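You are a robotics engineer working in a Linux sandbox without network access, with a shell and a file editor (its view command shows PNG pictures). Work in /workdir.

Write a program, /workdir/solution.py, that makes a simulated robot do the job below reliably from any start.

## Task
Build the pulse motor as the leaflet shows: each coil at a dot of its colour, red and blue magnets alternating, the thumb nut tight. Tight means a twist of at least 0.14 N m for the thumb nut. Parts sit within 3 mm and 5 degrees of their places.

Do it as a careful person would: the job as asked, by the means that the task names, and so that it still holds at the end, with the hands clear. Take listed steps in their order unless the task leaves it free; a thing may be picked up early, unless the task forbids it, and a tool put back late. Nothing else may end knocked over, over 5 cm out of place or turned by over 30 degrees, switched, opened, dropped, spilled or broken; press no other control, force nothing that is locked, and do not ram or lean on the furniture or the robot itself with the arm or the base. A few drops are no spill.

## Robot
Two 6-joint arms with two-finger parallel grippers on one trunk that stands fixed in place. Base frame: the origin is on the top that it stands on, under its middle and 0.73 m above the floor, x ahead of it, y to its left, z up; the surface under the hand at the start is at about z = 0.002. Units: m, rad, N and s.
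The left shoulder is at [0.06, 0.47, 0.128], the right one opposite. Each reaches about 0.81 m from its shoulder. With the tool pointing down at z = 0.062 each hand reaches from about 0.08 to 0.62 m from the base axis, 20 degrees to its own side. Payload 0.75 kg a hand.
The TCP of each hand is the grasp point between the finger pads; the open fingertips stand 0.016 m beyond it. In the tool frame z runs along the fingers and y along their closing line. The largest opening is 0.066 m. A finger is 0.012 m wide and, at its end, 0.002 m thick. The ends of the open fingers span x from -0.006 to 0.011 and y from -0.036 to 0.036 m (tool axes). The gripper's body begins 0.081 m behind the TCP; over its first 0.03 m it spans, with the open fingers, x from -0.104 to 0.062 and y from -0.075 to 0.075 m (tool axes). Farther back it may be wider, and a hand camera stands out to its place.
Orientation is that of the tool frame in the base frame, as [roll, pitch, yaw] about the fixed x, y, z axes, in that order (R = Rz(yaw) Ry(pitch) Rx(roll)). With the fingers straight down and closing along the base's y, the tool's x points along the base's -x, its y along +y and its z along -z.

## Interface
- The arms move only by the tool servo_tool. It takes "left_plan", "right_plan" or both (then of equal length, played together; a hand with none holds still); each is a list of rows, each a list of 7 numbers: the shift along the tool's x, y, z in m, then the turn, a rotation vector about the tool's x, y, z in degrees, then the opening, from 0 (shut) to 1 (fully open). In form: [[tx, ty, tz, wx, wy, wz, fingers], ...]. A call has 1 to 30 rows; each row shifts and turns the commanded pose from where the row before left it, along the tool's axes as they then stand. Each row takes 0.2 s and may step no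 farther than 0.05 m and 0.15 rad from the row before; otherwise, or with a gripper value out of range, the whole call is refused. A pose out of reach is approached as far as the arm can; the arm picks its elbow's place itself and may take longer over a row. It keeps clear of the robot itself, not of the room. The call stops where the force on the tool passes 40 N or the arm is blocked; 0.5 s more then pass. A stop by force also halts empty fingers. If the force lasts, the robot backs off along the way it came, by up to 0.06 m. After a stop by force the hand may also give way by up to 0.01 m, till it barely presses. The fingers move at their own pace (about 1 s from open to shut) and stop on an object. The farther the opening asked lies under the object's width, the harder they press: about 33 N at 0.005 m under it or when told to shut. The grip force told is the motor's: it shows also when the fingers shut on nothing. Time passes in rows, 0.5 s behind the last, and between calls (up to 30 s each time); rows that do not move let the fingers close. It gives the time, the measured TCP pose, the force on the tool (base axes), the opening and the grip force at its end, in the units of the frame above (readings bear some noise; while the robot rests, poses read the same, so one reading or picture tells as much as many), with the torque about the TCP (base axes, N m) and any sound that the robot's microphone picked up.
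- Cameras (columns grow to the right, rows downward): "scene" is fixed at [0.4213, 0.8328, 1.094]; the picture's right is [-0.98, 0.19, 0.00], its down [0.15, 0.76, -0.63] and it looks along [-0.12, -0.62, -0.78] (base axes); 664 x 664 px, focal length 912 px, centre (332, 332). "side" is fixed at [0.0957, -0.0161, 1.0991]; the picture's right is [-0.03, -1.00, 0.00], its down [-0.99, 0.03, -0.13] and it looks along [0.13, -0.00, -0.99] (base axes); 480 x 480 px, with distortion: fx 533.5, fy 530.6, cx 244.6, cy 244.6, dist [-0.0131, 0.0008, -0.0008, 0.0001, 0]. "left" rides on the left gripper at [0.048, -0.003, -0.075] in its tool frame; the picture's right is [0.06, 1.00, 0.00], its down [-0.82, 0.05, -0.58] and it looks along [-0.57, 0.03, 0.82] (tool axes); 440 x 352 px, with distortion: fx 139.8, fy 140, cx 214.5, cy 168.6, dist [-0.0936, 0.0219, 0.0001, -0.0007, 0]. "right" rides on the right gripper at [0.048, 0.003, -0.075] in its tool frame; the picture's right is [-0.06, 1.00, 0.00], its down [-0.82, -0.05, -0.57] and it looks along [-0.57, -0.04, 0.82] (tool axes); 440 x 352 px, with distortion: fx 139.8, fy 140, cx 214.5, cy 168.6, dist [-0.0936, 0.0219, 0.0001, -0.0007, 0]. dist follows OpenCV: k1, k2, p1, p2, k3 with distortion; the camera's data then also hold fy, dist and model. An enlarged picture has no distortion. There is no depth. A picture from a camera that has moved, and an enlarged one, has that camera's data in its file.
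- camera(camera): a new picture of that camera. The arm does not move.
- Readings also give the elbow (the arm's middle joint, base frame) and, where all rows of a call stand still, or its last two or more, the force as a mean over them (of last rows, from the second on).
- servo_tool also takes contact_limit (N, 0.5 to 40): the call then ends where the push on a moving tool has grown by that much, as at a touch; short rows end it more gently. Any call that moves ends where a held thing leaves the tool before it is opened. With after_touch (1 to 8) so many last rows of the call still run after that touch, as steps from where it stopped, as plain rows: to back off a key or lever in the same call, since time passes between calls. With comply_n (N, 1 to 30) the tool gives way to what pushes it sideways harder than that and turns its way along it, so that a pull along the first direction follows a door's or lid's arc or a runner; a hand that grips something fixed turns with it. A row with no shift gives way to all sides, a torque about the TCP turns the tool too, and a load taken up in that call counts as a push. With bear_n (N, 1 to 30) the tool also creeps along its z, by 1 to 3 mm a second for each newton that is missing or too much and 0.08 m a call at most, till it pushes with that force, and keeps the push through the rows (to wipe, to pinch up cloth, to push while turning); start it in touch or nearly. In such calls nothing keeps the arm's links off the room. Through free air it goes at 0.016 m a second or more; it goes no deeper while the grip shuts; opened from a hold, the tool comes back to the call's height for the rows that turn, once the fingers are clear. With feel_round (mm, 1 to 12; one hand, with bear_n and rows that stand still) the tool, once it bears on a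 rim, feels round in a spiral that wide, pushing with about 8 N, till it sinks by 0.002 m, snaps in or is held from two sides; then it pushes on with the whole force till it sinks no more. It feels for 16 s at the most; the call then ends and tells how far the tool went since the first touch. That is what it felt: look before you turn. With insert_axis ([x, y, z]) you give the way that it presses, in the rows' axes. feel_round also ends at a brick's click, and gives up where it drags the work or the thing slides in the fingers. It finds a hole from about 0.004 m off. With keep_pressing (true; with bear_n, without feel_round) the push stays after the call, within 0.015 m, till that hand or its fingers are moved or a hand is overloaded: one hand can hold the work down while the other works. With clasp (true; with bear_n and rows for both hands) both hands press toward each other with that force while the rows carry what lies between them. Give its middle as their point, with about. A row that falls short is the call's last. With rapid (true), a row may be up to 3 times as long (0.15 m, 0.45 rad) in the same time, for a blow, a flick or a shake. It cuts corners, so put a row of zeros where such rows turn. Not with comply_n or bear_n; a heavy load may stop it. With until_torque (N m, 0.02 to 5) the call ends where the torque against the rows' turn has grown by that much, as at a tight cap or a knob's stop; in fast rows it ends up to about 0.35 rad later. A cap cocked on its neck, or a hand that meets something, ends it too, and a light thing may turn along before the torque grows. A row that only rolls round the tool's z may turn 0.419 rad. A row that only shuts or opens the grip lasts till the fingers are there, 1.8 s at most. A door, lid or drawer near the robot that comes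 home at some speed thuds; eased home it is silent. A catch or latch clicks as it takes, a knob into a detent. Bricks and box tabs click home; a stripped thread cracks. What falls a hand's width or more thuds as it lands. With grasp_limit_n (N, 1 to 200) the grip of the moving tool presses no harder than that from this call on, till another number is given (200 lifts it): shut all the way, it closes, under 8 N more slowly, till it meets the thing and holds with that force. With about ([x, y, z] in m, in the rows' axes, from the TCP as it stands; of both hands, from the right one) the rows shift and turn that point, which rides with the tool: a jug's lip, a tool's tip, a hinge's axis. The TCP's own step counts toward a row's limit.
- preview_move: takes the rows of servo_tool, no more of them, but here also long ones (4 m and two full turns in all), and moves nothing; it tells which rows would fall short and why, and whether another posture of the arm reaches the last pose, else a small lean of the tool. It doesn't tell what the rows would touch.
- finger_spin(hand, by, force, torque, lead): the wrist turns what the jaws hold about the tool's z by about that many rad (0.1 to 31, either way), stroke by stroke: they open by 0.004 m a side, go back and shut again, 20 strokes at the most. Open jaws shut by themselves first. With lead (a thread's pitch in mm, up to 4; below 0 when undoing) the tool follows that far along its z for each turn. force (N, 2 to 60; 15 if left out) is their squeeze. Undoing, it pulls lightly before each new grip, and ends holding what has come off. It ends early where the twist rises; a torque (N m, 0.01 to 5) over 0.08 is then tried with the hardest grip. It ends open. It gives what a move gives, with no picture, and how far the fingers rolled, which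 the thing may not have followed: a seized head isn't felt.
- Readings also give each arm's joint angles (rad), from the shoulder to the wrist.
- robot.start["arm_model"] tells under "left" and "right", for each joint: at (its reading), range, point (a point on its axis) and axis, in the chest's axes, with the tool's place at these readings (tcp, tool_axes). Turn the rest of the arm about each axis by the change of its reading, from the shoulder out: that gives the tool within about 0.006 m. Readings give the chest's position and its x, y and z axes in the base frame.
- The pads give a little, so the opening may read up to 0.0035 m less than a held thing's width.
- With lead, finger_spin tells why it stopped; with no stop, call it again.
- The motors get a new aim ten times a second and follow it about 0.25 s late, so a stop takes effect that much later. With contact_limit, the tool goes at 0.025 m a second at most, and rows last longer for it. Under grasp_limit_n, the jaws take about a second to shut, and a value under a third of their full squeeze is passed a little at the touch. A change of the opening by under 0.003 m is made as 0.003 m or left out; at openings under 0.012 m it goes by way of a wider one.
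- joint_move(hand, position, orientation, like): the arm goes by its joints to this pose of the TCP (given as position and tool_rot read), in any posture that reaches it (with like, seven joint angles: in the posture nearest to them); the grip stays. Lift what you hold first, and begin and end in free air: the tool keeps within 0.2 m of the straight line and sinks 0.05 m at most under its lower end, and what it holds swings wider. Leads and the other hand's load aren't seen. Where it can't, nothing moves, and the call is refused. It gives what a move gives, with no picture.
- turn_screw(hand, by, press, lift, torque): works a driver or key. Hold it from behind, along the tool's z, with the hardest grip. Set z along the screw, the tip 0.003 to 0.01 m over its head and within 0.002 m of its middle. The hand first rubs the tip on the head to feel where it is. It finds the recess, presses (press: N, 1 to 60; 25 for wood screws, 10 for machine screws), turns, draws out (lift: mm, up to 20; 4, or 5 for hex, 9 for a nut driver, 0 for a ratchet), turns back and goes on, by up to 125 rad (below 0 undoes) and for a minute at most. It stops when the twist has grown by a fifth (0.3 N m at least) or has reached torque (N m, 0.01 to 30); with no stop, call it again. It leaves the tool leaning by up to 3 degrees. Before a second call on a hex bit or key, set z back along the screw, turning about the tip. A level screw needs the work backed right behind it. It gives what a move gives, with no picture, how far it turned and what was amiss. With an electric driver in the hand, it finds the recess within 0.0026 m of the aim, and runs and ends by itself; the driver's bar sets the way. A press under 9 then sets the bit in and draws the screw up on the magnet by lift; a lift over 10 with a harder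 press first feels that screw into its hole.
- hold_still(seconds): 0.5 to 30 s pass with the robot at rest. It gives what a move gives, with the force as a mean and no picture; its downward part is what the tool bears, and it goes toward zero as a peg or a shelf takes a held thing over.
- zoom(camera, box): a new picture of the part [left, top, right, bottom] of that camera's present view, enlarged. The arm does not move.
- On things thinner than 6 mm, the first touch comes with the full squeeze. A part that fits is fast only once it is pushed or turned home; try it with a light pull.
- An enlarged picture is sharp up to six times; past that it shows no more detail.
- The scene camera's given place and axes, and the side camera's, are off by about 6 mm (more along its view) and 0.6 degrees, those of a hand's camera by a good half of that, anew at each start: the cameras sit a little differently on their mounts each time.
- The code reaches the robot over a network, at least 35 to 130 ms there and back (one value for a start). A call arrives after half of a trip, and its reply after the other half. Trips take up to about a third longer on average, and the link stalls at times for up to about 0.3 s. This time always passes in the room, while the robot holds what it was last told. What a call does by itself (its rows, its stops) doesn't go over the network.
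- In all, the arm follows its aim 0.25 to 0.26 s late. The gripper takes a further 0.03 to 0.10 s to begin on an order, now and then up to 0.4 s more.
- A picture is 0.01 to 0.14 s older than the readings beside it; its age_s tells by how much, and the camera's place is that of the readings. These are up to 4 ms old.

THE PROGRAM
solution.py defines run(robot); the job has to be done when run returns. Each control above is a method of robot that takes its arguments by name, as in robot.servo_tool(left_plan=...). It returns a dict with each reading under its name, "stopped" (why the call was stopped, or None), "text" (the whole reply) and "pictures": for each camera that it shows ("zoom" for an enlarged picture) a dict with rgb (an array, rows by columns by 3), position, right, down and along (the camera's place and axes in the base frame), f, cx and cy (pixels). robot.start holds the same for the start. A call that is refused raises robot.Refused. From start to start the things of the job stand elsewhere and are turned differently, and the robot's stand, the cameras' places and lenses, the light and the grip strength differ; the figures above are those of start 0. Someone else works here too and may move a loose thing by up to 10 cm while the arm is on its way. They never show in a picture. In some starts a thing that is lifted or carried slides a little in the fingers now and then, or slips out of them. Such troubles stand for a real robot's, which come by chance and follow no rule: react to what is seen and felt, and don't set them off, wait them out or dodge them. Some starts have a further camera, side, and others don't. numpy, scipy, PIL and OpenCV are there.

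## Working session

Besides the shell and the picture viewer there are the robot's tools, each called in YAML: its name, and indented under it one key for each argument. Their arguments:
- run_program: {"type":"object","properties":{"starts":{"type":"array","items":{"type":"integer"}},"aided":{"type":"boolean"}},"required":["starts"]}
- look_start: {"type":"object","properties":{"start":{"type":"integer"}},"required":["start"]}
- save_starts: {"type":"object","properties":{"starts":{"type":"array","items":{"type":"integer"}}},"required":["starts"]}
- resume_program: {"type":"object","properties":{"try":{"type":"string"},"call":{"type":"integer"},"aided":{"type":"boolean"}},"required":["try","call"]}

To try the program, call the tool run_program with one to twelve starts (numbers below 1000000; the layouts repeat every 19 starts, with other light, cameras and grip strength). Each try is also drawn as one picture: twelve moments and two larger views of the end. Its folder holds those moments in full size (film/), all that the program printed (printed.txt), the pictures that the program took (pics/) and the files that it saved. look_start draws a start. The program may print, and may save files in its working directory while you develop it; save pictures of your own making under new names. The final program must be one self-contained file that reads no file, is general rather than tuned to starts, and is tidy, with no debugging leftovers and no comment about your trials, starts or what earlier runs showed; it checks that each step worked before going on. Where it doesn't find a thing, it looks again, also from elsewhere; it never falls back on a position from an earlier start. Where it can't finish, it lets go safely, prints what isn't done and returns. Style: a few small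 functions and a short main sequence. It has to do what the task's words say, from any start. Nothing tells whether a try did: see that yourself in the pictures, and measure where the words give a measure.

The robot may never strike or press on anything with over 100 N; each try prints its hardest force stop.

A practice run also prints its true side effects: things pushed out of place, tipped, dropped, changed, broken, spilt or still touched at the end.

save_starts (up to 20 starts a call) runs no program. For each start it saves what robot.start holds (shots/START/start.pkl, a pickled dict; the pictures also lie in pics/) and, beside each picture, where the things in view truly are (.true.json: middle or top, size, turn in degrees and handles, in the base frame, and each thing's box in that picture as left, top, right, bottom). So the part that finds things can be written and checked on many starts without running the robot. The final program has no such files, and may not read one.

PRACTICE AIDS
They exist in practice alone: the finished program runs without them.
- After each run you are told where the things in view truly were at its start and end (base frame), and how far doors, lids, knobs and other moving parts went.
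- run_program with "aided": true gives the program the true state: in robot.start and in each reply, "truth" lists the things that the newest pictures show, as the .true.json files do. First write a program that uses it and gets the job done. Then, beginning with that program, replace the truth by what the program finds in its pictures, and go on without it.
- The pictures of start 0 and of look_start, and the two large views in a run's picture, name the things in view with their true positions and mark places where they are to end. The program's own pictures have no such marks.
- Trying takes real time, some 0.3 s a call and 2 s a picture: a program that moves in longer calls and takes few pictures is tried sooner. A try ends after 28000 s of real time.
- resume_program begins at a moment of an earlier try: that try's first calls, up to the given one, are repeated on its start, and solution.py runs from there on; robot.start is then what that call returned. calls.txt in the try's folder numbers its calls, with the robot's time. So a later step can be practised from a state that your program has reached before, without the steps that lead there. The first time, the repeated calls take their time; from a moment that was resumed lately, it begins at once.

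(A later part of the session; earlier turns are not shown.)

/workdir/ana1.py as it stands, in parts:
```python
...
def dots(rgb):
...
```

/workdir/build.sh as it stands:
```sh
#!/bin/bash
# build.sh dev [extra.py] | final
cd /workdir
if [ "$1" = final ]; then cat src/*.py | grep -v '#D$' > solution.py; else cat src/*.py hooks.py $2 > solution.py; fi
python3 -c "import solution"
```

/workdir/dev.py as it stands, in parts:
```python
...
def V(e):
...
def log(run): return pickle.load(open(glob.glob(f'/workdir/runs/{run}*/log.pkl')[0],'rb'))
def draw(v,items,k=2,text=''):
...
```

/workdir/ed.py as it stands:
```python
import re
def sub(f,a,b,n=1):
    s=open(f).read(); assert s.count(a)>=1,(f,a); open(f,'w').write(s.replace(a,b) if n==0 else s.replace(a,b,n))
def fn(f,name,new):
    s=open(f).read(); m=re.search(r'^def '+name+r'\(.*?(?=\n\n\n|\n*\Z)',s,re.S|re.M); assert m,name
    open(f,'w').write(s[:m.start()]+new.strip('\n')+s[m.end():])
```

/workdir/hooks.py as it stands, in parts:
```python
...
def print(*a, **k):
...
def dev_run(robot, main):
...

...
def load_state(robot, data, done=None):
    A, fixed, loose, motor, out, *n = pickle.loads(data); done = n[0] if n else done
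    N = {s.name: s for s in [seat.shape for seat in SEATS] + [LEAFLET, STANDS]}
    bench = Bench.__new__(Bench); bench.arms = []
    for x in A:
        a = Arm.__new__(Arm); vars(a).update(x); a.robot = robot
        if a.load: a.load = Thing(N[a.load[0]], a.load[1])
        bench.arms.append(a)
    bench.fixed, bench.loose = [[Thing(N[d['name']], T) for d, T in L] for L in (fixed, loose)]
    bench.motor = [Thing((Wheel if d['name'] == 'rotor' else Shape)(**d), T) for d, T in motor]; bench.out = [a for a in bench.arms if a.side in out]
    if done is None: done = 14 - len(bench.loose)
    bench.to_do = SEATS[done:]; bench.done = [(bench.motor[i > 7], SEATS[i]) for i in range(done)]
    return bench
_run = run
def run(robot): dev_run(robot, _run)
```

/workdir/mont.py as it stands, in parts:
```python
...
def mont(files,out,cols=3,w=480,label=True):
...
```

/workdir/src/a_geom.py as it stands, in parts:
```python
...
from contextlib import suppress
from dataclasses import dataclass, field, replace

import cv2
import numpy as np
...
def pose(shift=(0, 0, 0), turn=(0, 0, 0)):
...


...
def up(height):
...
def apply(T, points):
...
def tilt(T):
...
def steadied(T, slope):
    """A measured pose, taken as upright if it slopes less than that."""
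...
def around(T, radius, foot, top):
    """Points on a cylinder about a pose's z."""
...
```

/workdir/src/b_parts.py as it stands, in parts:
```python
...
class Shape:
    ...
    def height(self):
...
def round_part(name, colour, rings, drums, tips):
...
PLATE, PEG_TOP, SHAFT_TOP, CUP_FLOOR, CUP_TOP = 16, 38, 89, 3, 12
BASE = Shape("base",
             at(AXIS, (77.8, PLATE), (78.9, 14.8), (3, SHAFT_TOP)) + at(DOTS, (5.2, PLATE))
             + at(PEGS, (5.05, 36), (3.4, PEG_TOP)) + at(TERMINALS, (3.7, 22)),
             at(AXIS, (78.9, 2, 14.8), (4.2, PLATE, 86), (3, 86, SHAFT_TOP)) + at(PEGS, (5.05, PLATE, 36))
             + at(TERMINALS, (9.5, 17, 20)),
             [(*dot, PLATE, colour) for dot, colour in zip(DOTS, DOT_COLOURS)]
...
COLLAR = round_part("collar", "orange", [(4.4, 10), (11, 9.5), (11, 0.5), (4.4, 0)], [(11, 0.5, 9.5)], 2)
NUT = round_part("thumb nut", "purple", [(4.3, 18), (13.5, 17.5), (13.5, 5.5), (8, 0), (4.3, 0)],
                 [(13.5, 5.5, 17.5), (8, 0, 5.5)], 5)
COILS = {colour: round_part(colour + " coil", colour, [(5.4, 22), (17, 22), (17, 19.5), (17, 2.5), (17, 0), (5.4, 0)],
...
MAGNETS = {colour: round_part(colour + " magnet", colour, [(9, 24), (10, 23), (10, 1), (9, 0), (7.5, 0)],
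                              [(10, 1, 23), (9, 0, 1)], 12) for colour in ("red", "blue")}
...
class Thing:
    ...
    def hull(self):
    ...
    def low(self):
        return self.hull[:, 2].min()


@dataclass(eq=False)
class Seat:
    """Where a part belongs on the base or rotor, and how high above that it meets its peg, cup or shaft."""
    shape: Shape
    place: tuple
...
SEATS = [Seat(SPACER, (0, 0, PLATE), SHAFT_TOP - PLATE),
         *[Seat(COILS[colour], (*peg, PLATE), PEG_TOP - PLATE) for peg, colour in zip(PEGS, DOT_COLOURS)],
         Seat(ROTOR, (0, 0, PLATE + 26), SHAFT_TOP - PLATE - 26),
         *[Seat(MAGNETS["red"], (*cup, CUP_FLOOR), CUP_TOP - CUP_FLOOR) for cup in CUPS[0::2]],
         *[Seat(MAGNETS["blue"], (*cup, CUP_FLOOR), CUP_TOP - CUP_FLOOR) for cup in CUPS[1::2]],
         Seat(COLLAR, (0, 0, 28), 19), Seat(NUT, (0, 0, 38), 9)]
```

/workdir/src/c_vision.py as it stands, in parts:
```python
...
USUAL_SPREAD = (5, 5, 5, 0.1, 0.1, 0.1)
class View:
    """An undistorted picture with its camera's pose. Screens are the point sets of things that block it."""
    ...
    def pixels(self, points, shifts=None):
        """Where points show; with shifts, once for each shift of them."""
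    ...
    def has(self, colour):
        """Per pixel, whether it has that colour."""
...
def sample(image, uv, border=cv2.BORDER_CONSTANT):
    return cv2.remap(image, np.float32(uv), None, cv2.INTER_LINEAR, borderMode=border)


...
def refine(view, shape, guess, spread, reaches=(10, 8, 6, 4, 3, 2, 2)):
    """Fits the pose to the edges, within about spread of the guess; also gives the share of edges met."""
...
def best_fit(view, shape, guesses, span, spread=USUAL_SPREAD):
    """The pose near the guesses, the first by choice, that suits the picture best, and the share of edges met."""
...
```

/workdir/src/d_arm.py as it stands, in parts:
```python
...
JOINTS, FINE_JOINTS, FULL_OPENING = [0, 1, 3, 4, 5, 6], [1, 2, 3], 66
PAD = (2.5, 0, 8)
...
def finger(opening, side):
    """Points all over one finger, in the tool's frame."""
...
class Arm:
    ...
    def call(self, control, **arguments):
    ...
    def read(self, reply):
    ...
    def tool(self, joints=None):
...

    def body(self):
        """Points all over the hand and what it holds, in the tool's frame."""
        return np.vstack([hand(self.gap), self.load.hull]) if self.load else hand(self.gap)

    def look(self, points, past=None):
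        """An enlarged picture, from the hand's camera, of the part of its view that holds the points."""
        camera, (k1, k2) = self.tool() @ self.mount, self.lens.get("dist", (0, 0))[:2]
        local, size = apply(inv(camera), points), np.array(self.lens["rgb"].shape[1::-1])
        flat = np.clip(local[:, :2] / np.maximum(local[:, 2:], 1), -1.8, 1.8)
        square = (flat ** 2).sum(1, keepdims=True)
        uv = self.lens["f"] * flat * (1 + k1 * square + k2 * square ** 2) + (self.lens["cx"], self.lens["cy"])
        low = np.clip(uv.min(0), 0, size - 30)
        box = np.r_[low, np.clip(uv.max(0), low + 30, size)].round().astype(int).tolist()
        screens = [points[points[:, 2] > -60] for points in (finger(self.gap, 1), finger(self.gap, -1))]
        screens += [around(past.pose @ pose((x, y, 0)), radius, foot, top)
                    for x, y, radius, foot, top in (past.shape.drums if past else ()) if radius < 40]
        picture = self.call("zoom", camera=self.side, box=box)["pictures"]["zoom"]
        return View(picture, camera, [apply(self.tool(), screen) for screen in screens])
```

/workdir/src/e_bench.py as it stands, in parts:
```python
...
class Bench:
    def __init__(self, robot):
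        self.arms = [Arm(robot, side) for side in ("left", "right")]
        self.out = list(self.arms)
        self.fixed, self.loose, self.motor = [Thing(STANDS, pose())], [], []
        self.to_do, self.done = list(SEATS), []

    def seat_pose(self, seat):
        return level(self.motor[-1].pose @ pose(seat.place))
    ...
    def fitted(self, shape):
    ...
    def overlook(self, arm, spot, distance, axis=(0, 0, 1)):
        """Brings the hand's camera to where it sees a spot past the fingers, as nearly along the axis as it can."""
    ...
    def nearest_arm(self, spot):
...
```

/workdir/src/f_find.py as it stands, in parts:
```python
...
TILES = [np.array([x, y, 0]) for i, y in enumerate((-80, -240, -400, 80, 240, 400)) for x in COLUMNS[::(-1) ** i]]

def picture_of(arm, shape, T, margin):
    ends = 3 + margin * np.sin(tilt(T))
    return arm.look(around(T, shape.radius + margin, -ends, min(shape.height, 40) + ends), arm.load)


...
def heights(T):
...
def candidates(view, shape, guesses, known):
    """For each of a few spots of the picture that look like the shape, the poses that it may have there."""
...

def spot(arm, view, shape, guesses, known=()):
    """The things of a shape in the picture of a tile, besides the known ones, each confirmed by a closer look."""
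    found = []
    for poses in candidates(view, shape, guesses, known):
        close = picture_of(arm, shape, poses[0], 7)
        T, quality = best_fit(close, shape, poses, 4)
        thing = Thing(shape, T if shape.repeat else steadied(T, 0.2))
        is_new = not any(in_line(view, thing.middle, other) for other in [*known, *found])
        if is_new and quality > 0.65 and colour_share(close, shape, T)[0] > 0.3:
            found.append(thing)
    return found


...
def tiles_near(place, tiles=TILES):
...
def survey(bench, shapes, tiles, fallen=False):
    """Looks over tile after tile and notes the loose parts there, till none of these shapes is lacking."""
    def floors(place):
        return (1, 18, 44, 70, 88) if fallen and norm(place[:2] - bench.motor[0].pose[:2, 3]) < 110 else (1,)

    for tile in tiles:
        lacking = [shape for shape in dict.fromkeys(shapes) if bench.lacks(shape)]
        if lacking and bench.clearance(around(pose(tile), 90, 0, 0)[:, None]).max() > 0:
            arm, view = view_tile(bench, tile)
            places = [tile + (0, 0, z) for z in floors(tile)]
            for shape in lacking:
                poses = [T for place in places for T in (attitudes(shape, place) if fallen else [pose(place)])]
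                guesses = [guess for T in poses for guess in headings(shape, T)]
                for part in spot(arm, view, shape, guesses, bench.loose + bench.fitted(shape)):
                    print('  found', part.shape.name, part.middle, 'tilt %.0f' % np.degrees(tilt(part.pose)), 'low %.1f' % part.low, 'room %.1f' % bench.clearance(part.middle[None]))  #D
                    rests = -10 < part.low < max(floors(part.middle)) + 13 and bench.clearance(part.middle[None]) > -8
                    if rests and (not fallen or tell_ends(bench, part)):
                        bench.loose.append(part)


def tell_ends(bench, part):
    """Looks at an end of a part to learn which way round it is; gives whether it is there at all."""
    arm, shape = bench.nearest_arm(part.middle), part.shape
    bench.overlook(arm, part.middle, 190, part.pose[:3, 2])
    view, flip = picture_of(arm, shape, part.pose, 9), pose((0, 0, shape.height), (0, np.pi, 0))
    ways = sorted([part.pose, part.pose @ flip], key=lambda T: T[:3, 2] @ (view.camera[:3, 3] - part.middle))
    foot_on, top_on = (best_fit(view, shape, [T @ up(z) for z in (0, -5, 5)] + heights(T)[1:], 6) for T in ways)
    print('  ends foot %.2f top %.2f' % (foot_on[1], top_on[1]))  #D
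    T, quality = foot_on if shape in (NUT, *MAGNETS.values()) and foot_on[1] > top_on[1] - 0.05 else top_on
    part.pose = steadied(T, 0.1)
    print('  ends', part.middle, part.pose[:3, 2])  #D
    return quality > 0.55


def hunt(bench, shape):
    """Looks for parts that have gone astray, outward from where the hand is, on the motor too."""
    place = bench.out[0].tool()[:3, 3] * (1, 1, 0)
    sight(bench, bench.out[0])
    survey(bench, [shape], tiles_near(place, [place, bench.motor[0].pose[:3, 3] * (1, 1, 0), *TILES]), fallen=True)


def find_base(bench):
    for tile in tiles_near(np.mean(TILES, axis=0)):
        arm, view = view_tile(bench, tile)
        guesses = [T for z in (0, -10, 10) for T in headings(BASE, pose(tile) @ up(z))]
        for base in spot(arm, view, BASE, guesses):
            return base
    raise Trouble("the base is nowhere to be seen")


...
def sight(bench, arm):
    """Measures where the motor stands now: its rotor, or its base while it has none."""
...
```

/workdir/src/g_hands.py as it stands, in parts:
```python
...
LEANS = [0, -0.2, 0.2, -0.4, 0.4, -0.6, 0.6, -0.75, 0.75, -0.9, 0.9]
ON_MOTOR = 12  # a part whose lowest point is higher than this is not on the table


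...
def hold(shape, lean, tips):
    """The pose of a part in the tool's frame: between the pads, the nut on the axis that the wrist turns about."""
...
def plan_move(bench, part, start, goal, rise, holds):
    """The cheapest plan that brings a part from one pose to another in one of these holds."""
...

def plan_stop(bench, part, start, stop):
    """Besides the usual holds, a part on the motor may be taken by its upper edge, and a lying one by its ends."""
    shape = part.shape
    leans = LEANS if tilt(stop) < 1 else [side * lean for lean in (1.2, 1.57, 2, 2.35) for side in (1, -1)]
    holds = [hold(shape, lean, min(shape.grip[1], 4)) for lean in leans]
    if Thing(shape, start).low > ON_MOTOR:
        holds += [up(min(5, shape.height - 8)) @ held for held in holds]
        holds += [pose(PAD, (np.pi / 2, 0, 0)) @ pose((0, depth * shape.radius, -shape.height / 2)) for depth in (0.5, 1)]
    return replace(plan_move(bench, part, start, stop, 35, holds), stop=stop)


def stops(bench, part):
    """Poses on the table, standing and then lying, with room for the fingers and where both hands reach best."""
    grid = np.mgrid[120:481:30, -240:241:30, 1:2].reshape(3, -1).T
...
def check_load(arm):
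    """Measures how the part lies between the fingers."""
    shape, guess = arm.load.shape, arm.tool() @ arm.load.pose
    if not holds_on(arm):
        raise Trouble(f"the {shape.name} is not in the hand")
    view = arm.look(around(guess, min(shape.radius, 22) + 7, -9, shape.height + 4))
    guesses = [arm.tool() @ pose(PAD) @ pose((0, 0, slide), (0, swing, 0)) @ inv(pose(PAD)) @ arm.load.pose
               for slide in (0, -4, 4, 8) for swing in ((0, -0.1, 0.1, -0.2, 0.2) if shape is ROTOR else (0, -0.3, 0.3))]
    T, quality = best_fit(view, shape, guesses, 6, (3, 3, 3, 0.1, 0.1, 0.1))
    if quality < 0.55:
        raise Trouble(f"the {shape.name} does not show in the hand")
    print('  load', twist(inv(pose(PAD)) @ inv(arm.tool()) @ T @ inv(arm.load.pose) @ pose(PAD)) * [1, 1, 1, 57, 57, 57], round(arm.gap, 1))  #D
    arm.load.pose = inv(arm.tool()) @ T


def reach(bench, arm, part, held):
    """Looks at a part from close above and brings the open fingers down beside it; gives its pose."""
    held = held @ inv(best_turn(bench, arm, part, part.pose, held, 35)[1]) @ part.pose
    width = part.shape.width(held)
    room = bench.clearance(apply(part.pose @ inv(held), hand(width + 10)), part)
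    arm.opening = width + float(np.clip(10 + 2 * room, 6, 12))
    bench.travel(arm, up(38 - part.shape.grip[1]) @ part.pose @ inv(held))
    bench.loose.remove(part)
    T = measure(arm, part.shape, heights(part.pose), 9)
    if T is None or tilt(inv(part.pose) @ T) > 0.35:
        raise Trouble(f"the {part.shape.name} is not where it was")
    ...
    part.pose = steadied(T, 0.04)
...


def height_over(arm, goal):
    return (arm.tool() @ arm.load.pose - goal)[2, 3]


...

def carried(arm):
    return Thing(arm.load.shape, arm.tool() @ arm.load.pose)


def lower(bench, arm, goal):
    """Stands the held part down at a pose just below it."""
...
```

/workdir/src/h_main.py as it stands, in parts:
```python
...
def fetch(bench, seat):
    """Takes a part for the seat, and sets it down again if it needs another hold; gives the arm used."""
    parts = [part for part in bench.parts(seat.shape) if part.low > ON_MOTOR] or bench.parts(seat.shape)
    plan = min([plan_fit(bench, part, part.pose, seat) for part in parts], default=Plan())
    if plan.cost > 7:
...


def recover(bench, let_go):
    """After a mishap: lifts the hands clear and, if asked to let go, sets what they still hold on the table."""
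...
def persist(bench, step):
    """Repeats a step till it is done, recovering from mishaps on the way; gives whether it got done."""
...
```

View /workdir/v/a.png

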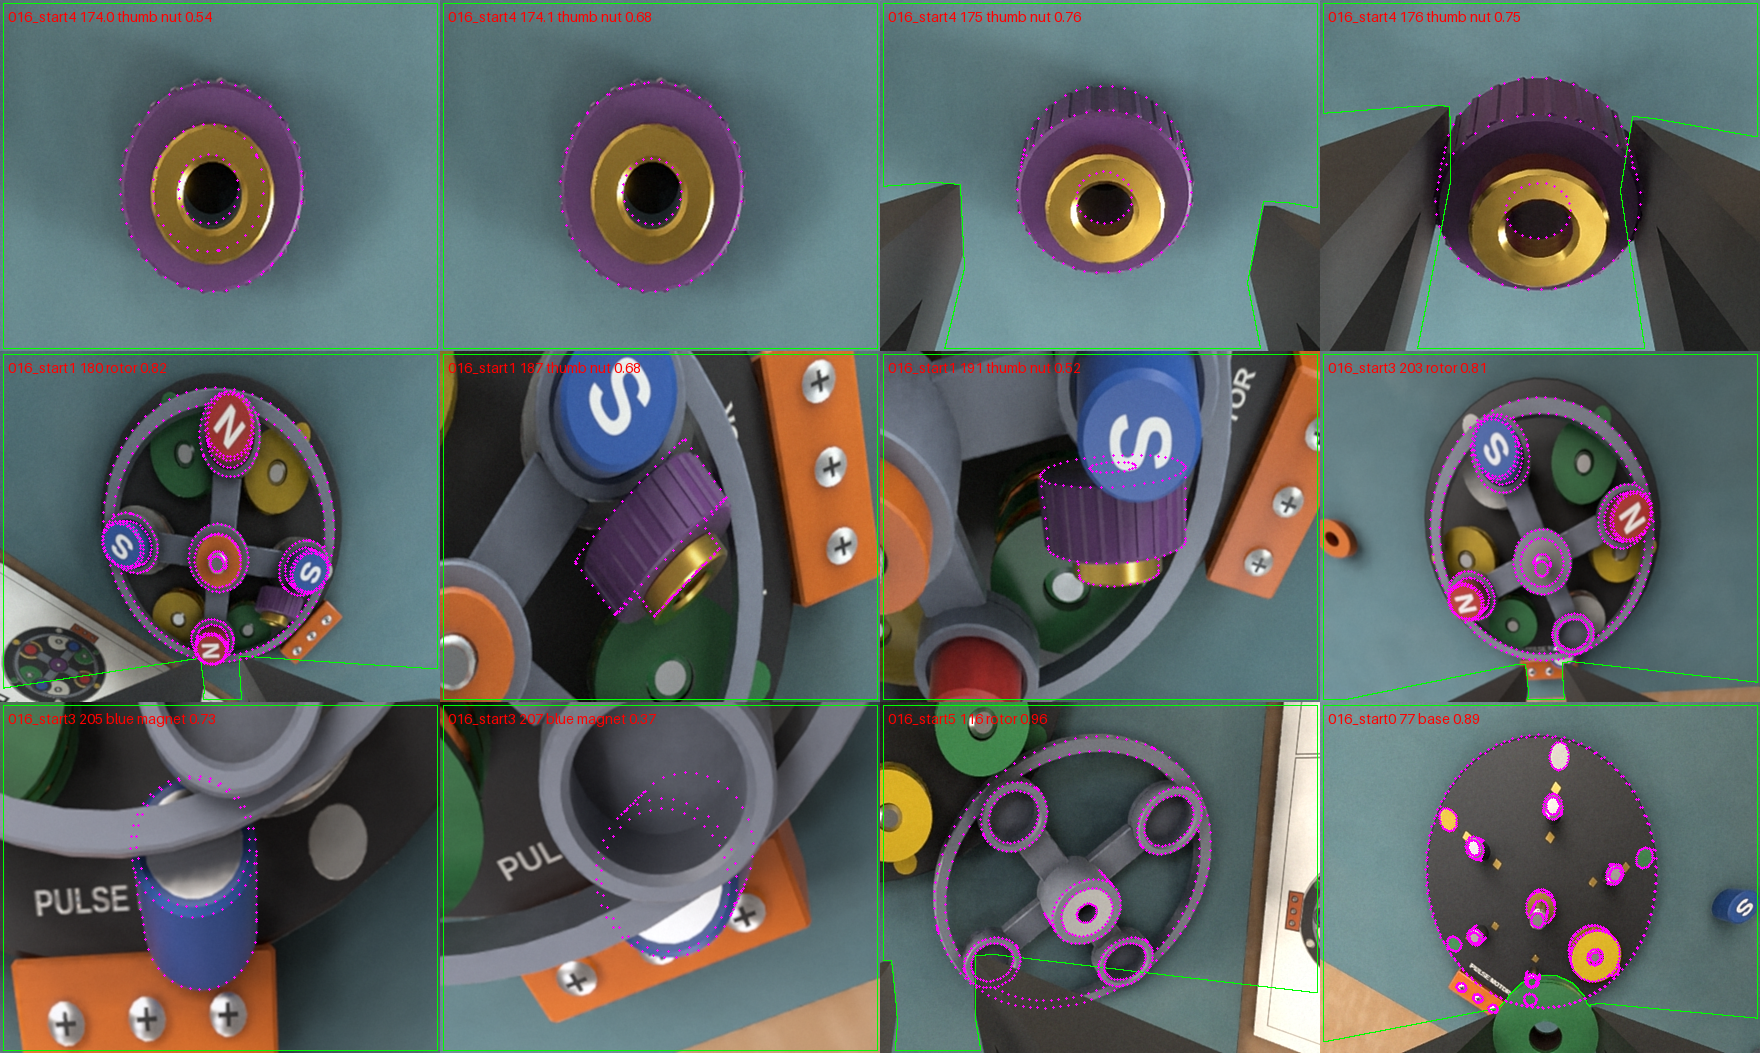

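```bash
cd /workdir && grep -A140 "INJECT spacer" runs/016_start7/log.txt | grep -v -E "sink|q 0\.[0-5]|at call" | cut -c1-120 | head -56; grep -A22 "INJECT green" runs/016_start0/log.txt | grep -v -E "sink|q 0\.[0-5]|at call" | cut -c1-120 | tail -12
```

```text
INJECT spacer at [332. -15. 128.] base [330. -18.] [([368.0, 238.0, 11.0], 90)] [([368.0, 238.0, 11.0], 90)]
Mishap: injected drop of the spacer.
STATE t118 118 196.2
   [pic 65 base q 0.88 c 1.00]
  host [-0.95  0.28 -0.31 -0.07  0.09  0.08] [330.49 -17.     1.83]
   [pic 67 spacer q 0.64 c 1.00]
   [pic 68 spacer q 0.60 c 0.98]
   [pic 71 spacer q 0.66 c 1.00]
   [pic 72 spacer q 0.61 c 1.00]
  found spacer [251.38   8.43  27.19] tilt 93 low 17.5 room 5.9
  ends foot 0.45 top 0.47
  ends [246.63  -4.59  19.12] [0.15 0.99 0.01]
   [pic 81 spacer q 0.60 c 1.00]
   [pic 82 spacer q 0.73 c 1.00]
  found spacer [253.39   9.79   7.  ] tilt 88 low -2.5 room 2.7
  ends foot 0.47 top 0.41
  ends [242.25  11.88  17.95] [ 0.88 -0.12 -0.46]
   [pic 99 spacer q 0.61 c 0.83]
   [pic 112 spacer q 0.72 c 0.71]
   [pic 115 spacer q 0.66 c 0.67]
  found spacer [373.21 240.63  15.48] tilt 94 low 5.6 room 16.0
   [pic 116 spacer q 0.90 c 0.38]
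   [pic 116 spacer q 0.91 c 0.25]
  ends foot 0.90 top 0.91
  ends [372.77 243.65   9.59] [-0.17 -0.98  0.  ]
  found spacer [492.35 180.48  12.01] tilt 95 low 1.9 room 6.2
  ends foot 0.04 top 0.05
  ends [491.33 181.01  11.03] [-0.23 -0.96  0.18]
Mishap: no spacer is to be seen where a hand can get at it.
STATE t201 201 308.9
   [pic 118 base q 0.86 c 1.00]
  host [-0.43  1.    0.26 -0.05 -0.07  0.03] [331.55 -16.73   2.09]
   [pic 126 spacer q 0.84 c 0.00]
   [pic 130 spacer q 0.75 c 0.93]
  found spacer [373.04 240.94   7.28] tilt 85 low -2.8 room 15.7
   [pic 131 spacer q 0.77 c 0.71]
   [pic 131 spacer q 0.77 c 0.41]
  ends foot 0.77 top 0.77
  ends [373.58 241.66  11.14] [0.17 0.99 0.01]
Mishap: no spacer is to be seen where a hand can get at it.
STATE t225 225 336.1
   [pic 132 base q 0.85 c 1.00]
  host [ 0.38 -1.19 -1.23 -0.14  0.06 -0.17] [330.32 -16.92   0.86]
   [pic 134 spacer q 0.69 c 0.64]
  found spacer [373.36 241.16  12.77] tilt 90 low 3.7 room 15.9
   [pic 135 spacer q 0.75 c 0.78]
   [pic 135 spacer q 0.73 c 0.83]
  ends foot 0.75 top 0.73
  ends [373.26 238.31   6.83] [ 0.16  0.99 -0.04]
spacer cost 33.9 left lean 90 [  0.5   -0.87   0.   173.62  11.04  10.  ] call 235
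   [pic 136 spacer q 0.80 c 0.71]
  seen [-2.59  1.33  2.05 -0.13  2.    0.04] [370.24 228.07   9.84]
  at [-0.1   0.76 -1.73]
   [pic 137 spacer q 0.72 c 0.91]
  load [ 0.24 -0.28  2.41  0.    1.96  0.29] 16.3
   [pic 138 spacer q 0.69 c 0.91]
  found green coil [317.69 -10.34  37.33] tilt 38 low 18.2 room 18.7
   [pic 85 green coil q 0.94 c 0.88]
   [pic 85 green coil q 0.96 c 1.00]
  ends foot 0.94 top 0.96
  ends [318.64 -11.48  36.72] [ 0.15 -0.49  0.86]
green coil cost 6.1 left lean 43 [  0.   0.   1. 210. -30.   1.] call 203
   [pic 86 green coil q 0.97 c 0.87]
  seen [-2.84  0.53  0.31  3.52  6.3   0.  ] [315.94  -4.01  29.02]
Mishap: the fingers do not get down beside the green coil.
STATE t209 209 369.7
   [pic 87 base q 0.88 c 1.00]
  host [-0.49  1.01  0.65  0.04  0.06 -0.09] [352.24 -12.97   2.95]
```

```bash
cd /workdir && python3 - <<'E'
from ed import *
B,C,D,E_,F,G,H=['src/'+x+'.py' for x in 'b_parts c_vision d_arm e_bench f_find g_hands h_main'.split()]
sub(B,'''(8, 0), (4.3, 0)],
                 [(13.5, 5.5, 17.5), (8, 0, 5.5)], 5)''','''(9, 0.5), (4.6, 0)],
                 [(13.5, 5.5, 17.5), (9, 0.5, 5.5)], 5)''')
sub(C,'''    return cv2.remap(image, np.float32(uv), None, cv2.INTER_LINEAR, borderMode=border)''',
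'''    return cv2.remap(image, np.float32(uv), None, cv2.INTER_LINEAR, borderMode=border) if uv.size else uv[..., 0]''')
sub(D,'''    def look(self, points, past=None):
        """An enlarged picture, from the hand's camera, of the part of its view that holds the points."""''',
'''    def look(self, points, past=()):
        """An enlarged picture of the points from the hand's camera, past the fingers and what else stands over them."""''')
sub(D,'''        screens += [around(past.pose @ pose((x, y, 0)), radius, foot, top)
                    for x, y, radius, foot, top in (past.shape.drums if past else ()) if radius < 40]
        picture = self.call("zoom", camera=self.side, box=box)["pictures"]["zoom"]
        return View(picture, camera, [apply(self.tool(), screen) for screen in screens])''',
'''        screens += [drum for thing in past for drum in thing.drums_over(np.mean(points, axis=0)[2])]
        return View(self.call("zoom", camera=self.side, box=box)["pictures"]["zoom"], camera, screens)''')
sub(D,'''        screens = [points[points[:, 2] > -60] for points in (finger(self.gap, 1), finger(self.gap, -1))]''',
'''        screens = [apply(self.tool(), dots[dots[:, 2] > -60]) for dots in (finger(self.gap, 1), finger(self.gap, -1))]''')
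sub(D,'''    def body(self):''','''    def carried(self):
        return Thing(self.load.shape, self.tool() @ self.load.pose)

    def body(self):''')
sub(G,'''def carried(arm):
    return Thing(arm.load.shape, arm.tool() @ arm.load.pose)


''','')
sub(G,'carried(arm)','arm.carried()',0)
sub(G,'(arm.tool() @ arm.load.pose - goal)[2, 3]','(arm.carried().pose - goal)[2, 3]')
sub(G,'arm.load.shape, arm.tool() @ arm.load.pose\n','arm.load.shape, arm.carried().pose\n')
sub(B,'''        return self.hull[:, 2].min()
''','''        return self.hull[:, 2].min()

    def drums_over(self, height):
        """Points round as much of each of its slim drums as lies above a height."""
        hulls = [around(self.pose @ pose((x, y, 0)), *size) for x, y, *size in self.shape.drums if size[0] < 40]
        return [np.maximum(hull, (-np.inf, -np.inf, height)) for hull in hulls if hull[:, 2].max() > height]
''')
fn(F,'picture_of','''
def picture_of(arm, shape, T, margin, past=()):
    ends = 3 + margin * np.sin(tilt(T))
    points = around(T, shape.radius + margin, -ends, min(shape.height, 40) + ends)
    return arm.look(points, [arm.carried()] if arm.load else past)
''')
fn(F,'measure','''
def measure(arm, shape, guesses, span, spread=USUAL_SPREAD, least=0.6, past=()):
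    """The pose of a shape near one of the guesses, from a close picture; None if it is not there."""
    T, quality = best_fit(picture_of(arm, shape, guesses[0], span + 3, past), shape, guesses, span, spread)
    return T if quality > least else None
''')
sub(F,'def spot(arm, view, shape, guesses, known=()):','def spot(bench, arm, view, shape, guesses):')
sub(F,'''    found = []
    for poses in candidates(view, shape, guesses, known):
        close = picture_of(arm, shape, poses[0], 7)''','''    found, known = [], bench.loose + bench.fitted(shape)
    for poses in candidates(view, shape, guesses, known):
        close = picture_of(arm, shape, poses[0], 7, bench.motor if shape.grip else ())''')
sub(F,'spot(arm, view, shape, guesses, bench.loose + bench.fitted(shape))','spot(bench, arm, view, shape, guesses)')
sub(F,'spot(arm, view, BASE, guesses)','spot(bench, arm, view, BASE, guesses)')
fn(F,'tell_ends','''
def tell_ends(bench, part):
    """Looks at an end of a part, which is bare metal at the foot of a magnet or the nut; gives whether it is there."""
    arm, shape = bench.nearest_arm(part.middle), part.shape
    bench.overlook(arm, part.middle, 190, part.pose[:3, 2])
    view, flip = picture_of(arm, shape, part.pose, 9, bench.motor), pose((0, 0, shape.height), (0, np.pi, 0))
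    ways = sorted([part.pose, part.pose @ flip], key=lambda T: T[:3, 2] @ (view.camera[:3, 3] - part.middle))
    foot_on, top_on = (best_fit(view, shape, heights(T) + [T @ up(-5), T @ up(5)], 6) for T in ways)
    end = view.pixels(around(top_on[0], 6, shape.height, shape.height))[None]
    bare = sample(view.has(shape.marks[0][3]), end).sum() < 0.35 * sample(view.open, end).sum()
    print('  ends foot %.2f top %.2f colour %.1f of %.1f' % (foot_on[1], top_on[1], sample(view.has(shape.marks[0][3]), end).sum(), sample(view.open, end).sum()))  #D
    T, quality = foot_on if shape in (NUT, *MAGNETS.values()) and (bare or foot_on[1] > top_on[1] + 0.1) else top_on
    part.pose = steadied(T, 0.1)
    print('  ends', part.middle, part.pose[:3, 2])  #D
    return quality > 0.55
''')
sub(G,'T = measure(arm, part.shape, heights(part.pose), 9)','T = measure(arm, part.shape, heights(part.pose), 9, past=bench.motor)')
fn(G,'plan_stop','''
def plan_stop(bench, part, start, stop):
    """A plan to set a part on the table; where it is hemmed in, it is taken by its upper edge or by its ends."""
    shape = part.shape
    leans = LEANS if tilt(stop) < 1 else [side * lean for lean in (1.2, 1.57, 2, 2.35) for side in (1, -1)]
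    holds = [hold(shape, lean, min(shape.grip[1], 4)) for lean in leans]
    plan = plan_move(bench, part, start, stop, 35, holds)
    if plan.cost > 11:
        by_ends = [pose(PAD, (np.pi / 2, 0, 0)) @ pose((0, out * shape.radius, -shape.height / 2)) for out in (0.5, 1)]
        by_edge = [up(min(5, shape.height - 8)) @ held for held in holds]
        plan = min(plan, plan_move(bench, part, start, stop, 35, by_edge + by_ends))
    return replace(plan, stop=stop)
''')
sub(G,'''ON_MOTOR = 12  # a part whose lowest point is higher than this is not on the table
''','')
sub(H,'''    parts = [part for part in bench.parts(seat.shape) if part.low > ON_MOTOR] or bench.parts(seat.shape)
''','''    on_motor = [part for part in bench.parts(seat.shape) if part.low > PLATE - 4]
    parts = on_motor or bench.parts(seat.shape)
''')
fn(F,'hunt','''
def hunt(bench, shape):
    """Looks for parts that have gone astray, on the motor too, outward from the hand and each time from elsewhere."""
    place = bench.out[0].tool()[:3, 3] * (1, 1, 0)
    sight(bench, bench.out[0])
    tiles, aside = [place, bench.motor[0].pose[:3, 3] * (1, 1, 0), *TILES], next(bench.asides)
    survey(bench, [shape], [tile + (*aside, 0) for tile in tiles_near(place, tiles)], fallen=True)
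''')
sub(E_,'''        self.to_do, self.done = list(SEATS), []
''','''        self.to_do, self.done = list(SEATS), []
        self.asides = cycle([(0, 0), (35, 20), (-35, 20), (0, -40)])
''')
sub('src/a_geom.py','''field, replace
''','''field, replace
from itertools import cycle
''')
sub('hooks.py',"    return bench\n","    bench.asides = cycle([(0, 0), (35, 20), (-35, 20), (0, -40)])\n    return bench\n")
E
./build.sh dev; cat > x.py <<'E'
from dev import *
import re
for f in sorted(glob.glob('runs/016*/log.txt')):
    L=None; T=open(f).read().split('\n')
    for i,l in enumerate(T):
        m=re.match(r'\s+\[pic (\d+) (.*(magnet|nut)) q',T[i-1])
        if l.startswith('  ends foot') and m:
            L=L or pickle.load(open(f[:-3]+'pkl','rb')); e=L[int(m[1])]; v=V(e); sh={s.shape.name:s.shape for s in SEATS}[m[2]]
            foot,top=[best_fit(v,sh,heights(x[1])+[x[1]@up(-5),x[1]@up(5)],6) for x in e['fits']]
            end=v.pixels(around(top[0],6,sh.height,sh.height))[None]
            ang=np.degrees(np.arccos(top[0][:3,2]@(d:=v.camera[:3,3]-top[0][:3,3])/norm(d)))
            if max(foot[1],top[1])>.45: print(f[5:16],m[1],m[2],'foot %.2f top %.2f colour %.2f angle %.0f'%(foot[1],top[1],sample(v.has(sh.marks[0][3]),end).mean(),ang))
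E
python3 x.py
```

```text
016_start0/ 146 red magnet foot 0.72 top 0.85 colour 0.81 angle 64
016_start0/ 163 red magnet foot 0.73 top 0.88 colour 0.81 angle 54
016_start0/ 209 thumb nut foot 0.39 top 0.83 colour 1.00 angle 4
016_start1/ 191 thumb nut foot 0.35 top 0.52 colour 0.00 angle 75
016_start11 232 red magnet foot 0.73 top 0.90 colour 0.77 angle 51
016_start14 132 red magnet foot 0.50 top 0.59 colour 0.38 angle 73
016_start14 173 red magnet foot 0.72 top 0.74 colour 0.44 angle 70
016_start14 177 red magnet foot 0.73 top 0.72 colour 0.44 angle 70
016_start14 181 red magnet foot 0.75 top 0.75 colour 0.40 angle 70
016_start14 185 red magnet foot 0.73 top 0.76 colour 0.43 angle 70
016_start14 189 red magnet foot 0.73 top 0.73 colour 0.41 angle 70
016_start14 193 red magnet foot 0.72 top 0.72 colour 0.41 angle 70
016_start14 197 red magnet foot 0.73 top 0.74 colour 0.41 angle 70
016_start2/ 163 thumb nut foot 0.44 top 0.91 colour 1.00 angle 4
016_start3/ 172 red magnet foot 0.66 top 0.81 colour 0.81 angle 54
016_start3/ 190 blue magnet foot 0.67 top 0.72 colour 0.00 angle 53
016_start4/ 148 blue magnet foot 0.67 top 0.94 colour 1.00 angle 3
016_start4/ 174 thumb nut foot 0.69 top 0.68 colour 0.00 angle 4
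016_start4/ 190 thumb nut foot 0.42 top 0.84 colour 1.00 angle 16
016_start7/ 246 blue magnet foot 0.64 top 0.84 colour 1.00 angle 5
016_start7/ 278 thumb nut foot 0.43 top 0.86 colour 1.00 angle 55
016_start8/ 138 red magnet foot 0.72 top 0.85 colour 0.75 angle 55
016_start8/ 160 red magnet foot 0.69 top 0.90 colour 0.88 angle 6
```

```bash
cd /workdir && cat > x.py <<'E'
from dev import *
L=log('016_start4'); flip=pose((0,0,23),(0,np.pi,0))
S=[(V(L[i]),max(L[i]['fits'],key=lambda f:f[3])[2]@flip) for i in (173,174,175,176,177,179)]
L1=log('016_start1/'); S+=[(V(L1[i]),max(L1[i]['fits'],key=lambda f:f[3])[2]) for i in (187,191)]
U=[(V(e),e['fits'][0][2]) for e in L[195:206] if e['fits'] and e['fits'][0][0]['name']=='thumb nut'][:5]
def nut(rb,zb,rh,rs,zs): return round_part("thumb nut","purple",[(4.3,18),(13.5,17.5),(rs,zs),(rb,zb),(rh,0)],[(13.5,zs,17.5),(rb,zb,zs)],5)
def score(p,S=S): 
    sh=nut(*p); return np.array([max(refine(v,sh,T@up(z),USUAL_SPREAD)[1] for z in(0,-2,2)) for v,T in S])
p=np.array([9,.5,4.6,13.5,5.5]); best=score(p).mean(); print(score(p),score(p,U))
for it in range(3):
  for k,ds in ((0,(-.25,.25)),(1,(-.5,.5)),(2,(-.7,-.3,.3)),(4,(-.5,.5))):
    for d in ds:
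        q=p.copy();q[k]+=d;s=score(q).mean()
        if s>best+.003: best,p=s,q
print(p,score(p),score(p,U)); sh=nut(*p)
ims=[draw(v,[(sh,best_fit(v,sh,[T],4)[0])],1) for v,T in (S[1],S[2],S[7])]
e=log('016_start3')[190]; ims.append(draw(V(e),[(MAGNETS['blue'],e['fits'][0][2])],1)); mont(ims,'v/a.png',4,440)
E
python3 x.py
```

```text
Traceback (most recent call last):
  File "/workdir/x.py", line 4, in <module>
    L1=log('016_start1/'); S+=[(V(L1[i]),max(L1[i]['fits'],key=lambda f:f[3])[2]) for i in (187,191)]
  File "/workdir/dev.py", line 9, in log
    def log(run): return pickle.load(open(glob.glob(f'/workdir/runs/{run}*/log.pkl')[0],'rb'))
                                          ~~~~~~~~~~~~~~~~~~~~~~~~~~~~~~~~~~~~~~~~~~^^^
IndexError: list index out of range
```

View /workdir/v/a.png

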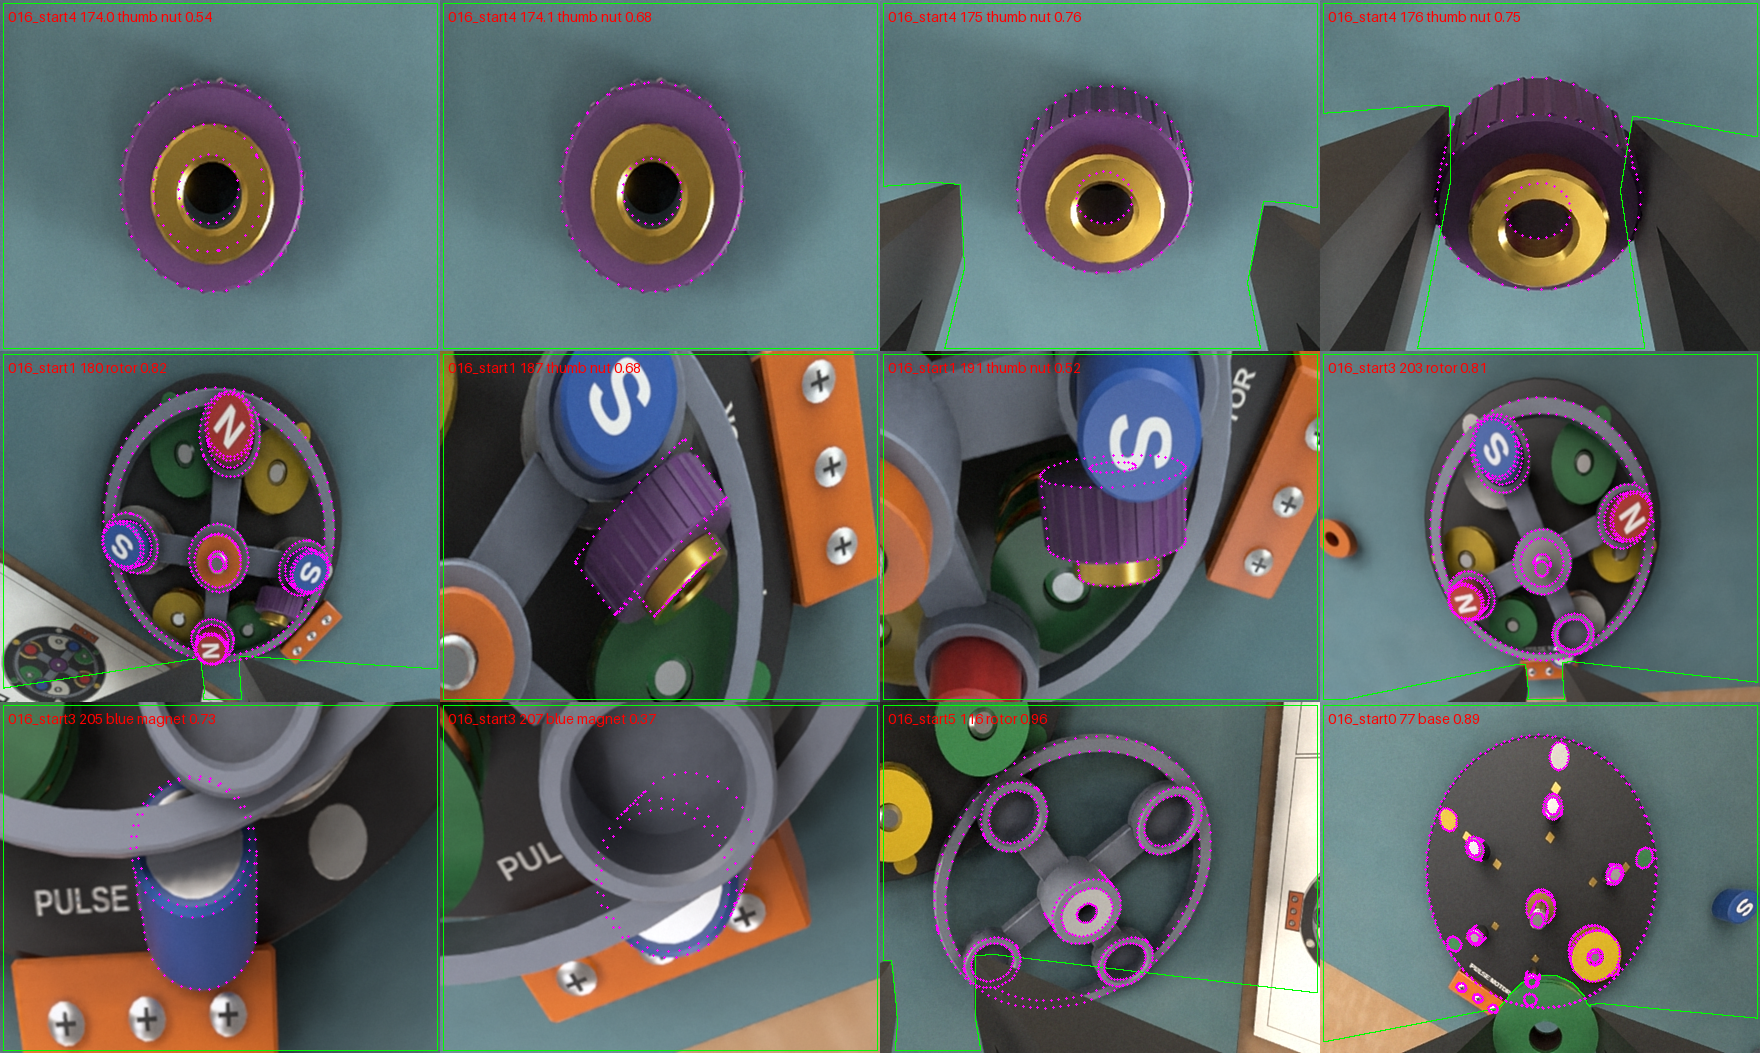

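```bash
cd /workdir && sed -i "s#open(glob.glob(f'/workdir/runs/{run}\*/log.pkl')\[0\],'rb')#open(f'/workdir/runs/{run}/log.pkl','rb')#" dev.py && sed -i "s#016_start1/'#016_start1'#" x.py && python3 x.py
```

```text
[0.75 0.69 0.74 0.69 0.75 0.78 0.52 0.52] [0.91 0.85 0.92 0.85 0.92]
[ 9.   0.5  4.2 13.5  5.5] [0.77 0.86 0.77 0.68 0.7  0.76 0.52 0.52] [0.91 0.85 0.92 0.85 0.92]
```

```bash
cd /workdir && sed -i 's/(9, 0.5), (4.6, 0)\]/(9, 0.5), (4.3, 0)]/' src/b_parts.py && cat > mkres.py <<'E'
import sys,base64
# mkres.py body.py state.pkl ... -> x_res.py (the state is chosen by the arms' joints)
d=[base64.b64encode(open(f,'rb').read()).decode() for f in sys.argv[2:]]
open('x_res.py','w').write("import base64\nSTATES=[base64.b64decode(x) for x in %r]\n"%d+open(sys.argv[1]).read()+"""
def pick(r): return min(STATES,key=lambda s:sum(norm(a['joints']-np.array(r.start[a['side']+'_joint angles'])[JOINTS]) for a in pickle.loads(s)[0]))
def run(robot): dev_run(robot, lambda r: body(r, load_state(r, pick(r))))
""")
E
cat > x_body.py <<'E'
def body(robot, bench):
    recover(bench, False)
    global hunt
    _h = hunt; n = [0]
    def hunt(b, s):
        n[0] += 1
        if n[0] > 3: raise SystemError('enough')
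        _h(b, s)
    print('The motor step', persist(bench, advance))
E
python3 mkres.py x_body.py runs/016_start1/t560.pkl runs/016_start5/t301.pkl runs/016_start4/t487.pkl && ./build.sh dev x_res.py
```

```text
(no output)
```

resume_program:
  try: "016_start5"
  call: 301
  aided: true

```text
start 5: the program ran to its end; ended at 526 s after 31 calls; force stops 0; side effects: none; picture: runs/017_start5/film.png
truly, at the start (base frame, m): stator base middle [0.347, 0.01, 0.047], turned -90.0 degrees; yellow stator coil middle [0.201, 0.196, 0.013], turned 76.0 degrees; green stator coil middle [0.339, 0.198, 0.013], turned -44.0 degrees; white stator coil middle [0.415, 0.148, 0.013], turned 8.0 degrees; yellow stator coil middle [0.401, 0.26, 0.013], turned 84.0 degrees; green stator coil middle [0.189, 0.122, 0.011], turned -98.0 degrees; white stator coil middle [0.276, 0.141, 0.013], turned -123.0 degrees; brass spacer middle [0.12, 0.264, 0.013], turned 154.0 degrees; magnet rotor middle [0.365, -0.237, 0.016], turned -78.0 degrees; red magnet plug middle [0.217, 0.027, 0.014], turned -101.0 degrees; blue magnet plug middle [0.223, -0.069, 0.014], turned 18.0 degrees; red magnet plug middle [0.253, -0.248, 0.014], turned -159.0 degrees; blue magnet plug middle [0.328, -0.371, 0.014], turned 133.0 degrees; thrust collar middle [0.359, 0.138, 0.007], turned -120.0 degrees; thumb nut middle [0.465, 0.259, 0.011], turned 61.0 degrees; terminal nut middle [0.335, 0.38, 0.011], turned -90.0 degrees
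truly, at the end (base frame, m): stator base middle [0.348, 0.01, 0.047], turned -90.0 degrees; yellow stator coil middle [0.355, -0.038, 0.029], turned 74.0 degrees; green stator coil middle [0.314, 0.034, 0.029], turned -176.0 degrees; white stator coil middle [0.314, -0.015, 0.029], turned 28.0 degrees; yellow stator coil middle [0.355, 0.057, 0.029], turned -47.0 degrees; green stator coil middle [0.396, -0.015, 0.029], turned 179.0 degrees; white stator coil middle [0.396, 0.033, 0.029], turned -64.0 degrees; brass spacer middle [0.354, 0.01, 0.031], turned 175.0 degrees; magnet rotor middle [0.355, 0.01, 0.058], turned 171.0 degrees; red magnet plug middle [0.217, 0.027, 0.014], turned -101.0 degrees; blue magnet plug middle [0.223, -0.069, 0.014], turned 18.0 degrees; red magnet plug middle [0.253, -0.248, 0.014], turned -159.0 degrees; blue magnet plug middle [0.328, -0.371, 0.014], turned 133.0 degrees; thrust collar middle [0.359, 0.138, 0.007], turned -120.0 degrees; thumb nut middle [0.465, 0.259, 0.011], turned 61.0 degrees; bleed resistor middle [0.363, 0.448, 0.013], turned -95.0 degrees
The motor step True
calls 31 pics 10 sim t 525.6 real 295 in calls 71
```

resume_program:
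  try: "016_start4"
  call: 487
  aided: true

```text
start 4: the program ran to its end; ended at 784 s after 37 calls; force stops 0; side effects: none; picture: runs/018_start4/film.png
truly, at the start (base frame, m): stator base middle [0.341, -0.055, 0.047], turned -99.0 degrees; yellow stator coil middle [0.148, 0.088, 0.012], turned -73.0 degrees; green stator coil middle [0.275, 0.212, 0.013], turned -48.0 degrees; white stator coil middle [0.43, 0.095, 0.013], turned 1.0 degrees; yellow stator coil middle [0.417, 0.18, 0.013], turned 33.0 degrees; green stator coil middle [0.137, 0.163, 0.011], turned -90.0 degrees; white stator coil middle [0.374, 0.108, 0.013], turned 159.0 degrees; brass spacer middle [0.252, 0.282, 0.014], turned 70.0 degrees; magnet rotor middle [0.307, -0.279, 0.016], turned -111.0 degrees; red magnet plug middle [0.063, -0.139, 0.012], turned -11.0 degrees; blue magnet plug middle [0.423, -0.247, 0.014], turned -160.0 degrees; red magnet plug middle [0.163, 0.017, 0.014], turned -110.0 degrees; blue magnet plug middle [0.175, -0.153, 0.014], turned 161.0 degrees; thrust collar middle [0.085, 0.265, 0.005], turned -154.0 degrees; thumb nut middle [0.419, 0.264, 0.011], turned 91.0 degrees; terminal nut middle [0.35, 0.33, 0.011], turned -90.0 degrees
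truly, at the end (base frame, m): stator base middle [0.341, -0.055, 0.047], turned -99.0 degrees; yellow stator coil middle [0.34, -0.104, 0.029], turned -92.0 degrees; green stator coil middle [0.311, -0.026, 0.029], turned 2.0 degrees; white stator coil middle [0.393, -0.04, 0.029], turned -49.0 degrees; yellow stator coil middle [0.356, -0.008, 0.029], turned 34.0 degrees; green stator coil middle [0.385, -0.087, 0.029], turned -20.0 degrees; white stator coil middle [0.303, -0.073, 0.029], turned 129.0 degrees; brass spacer middle [0.348, -0.057, 0.031], turned 119.0 degrees; magnet rotor middle [0.348, -0.056, 0.058], turned -95.0 degrees; red magnet plug middle [0.343, -0.104, 0.059], turned -7.0 degrees; blue magnet plug middle [0.395, -0.06, 0.059], turned -145.0 degrees; red magnet plug middle [0.351, -0.009, 0.059], turned -128.0 degrees; blue magnet plug middle [0.299, -0.052, 0.059], turned 155.0 degrees; thrust collar middle [0.348, -0.056, 0.077], turned 18.0 degrees; thumb nut middle [0.337, 0.152, 0.011], turned 159.0 degrees; terminal nut middle [0.35, 0.33, 0.011], turned -90.0 degrees
Mishap: no thumb nut is to be seen where a hand can get at it.
Mishap: no thumb nut is to be seen where a hand can get at it.
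Mishap: no thumb nut is to be seen where a hand can get at it.
ch, advance))
                            ~~~~~~~^^^^^^^^^^^^^^^^
  File "solution.py", line 1233, in persist
    if step(bench):
       ~~~~^^^^^^^
  File "solution.py", line 1181, in advance
    hunt(bench, seat.shape)
    ~~~~^^^^^^^^^^^^^^^^^^^
  File "solution.py", line 1332, in hunt
    if n[0] > 3: raise SystemError('enough')
                 ^^^^^^^^^^^^^^^^^^^^^^^^^^^
SystemError: enough

calls 37 pics 12 sim t 783.5 real 100 in calls 69
```

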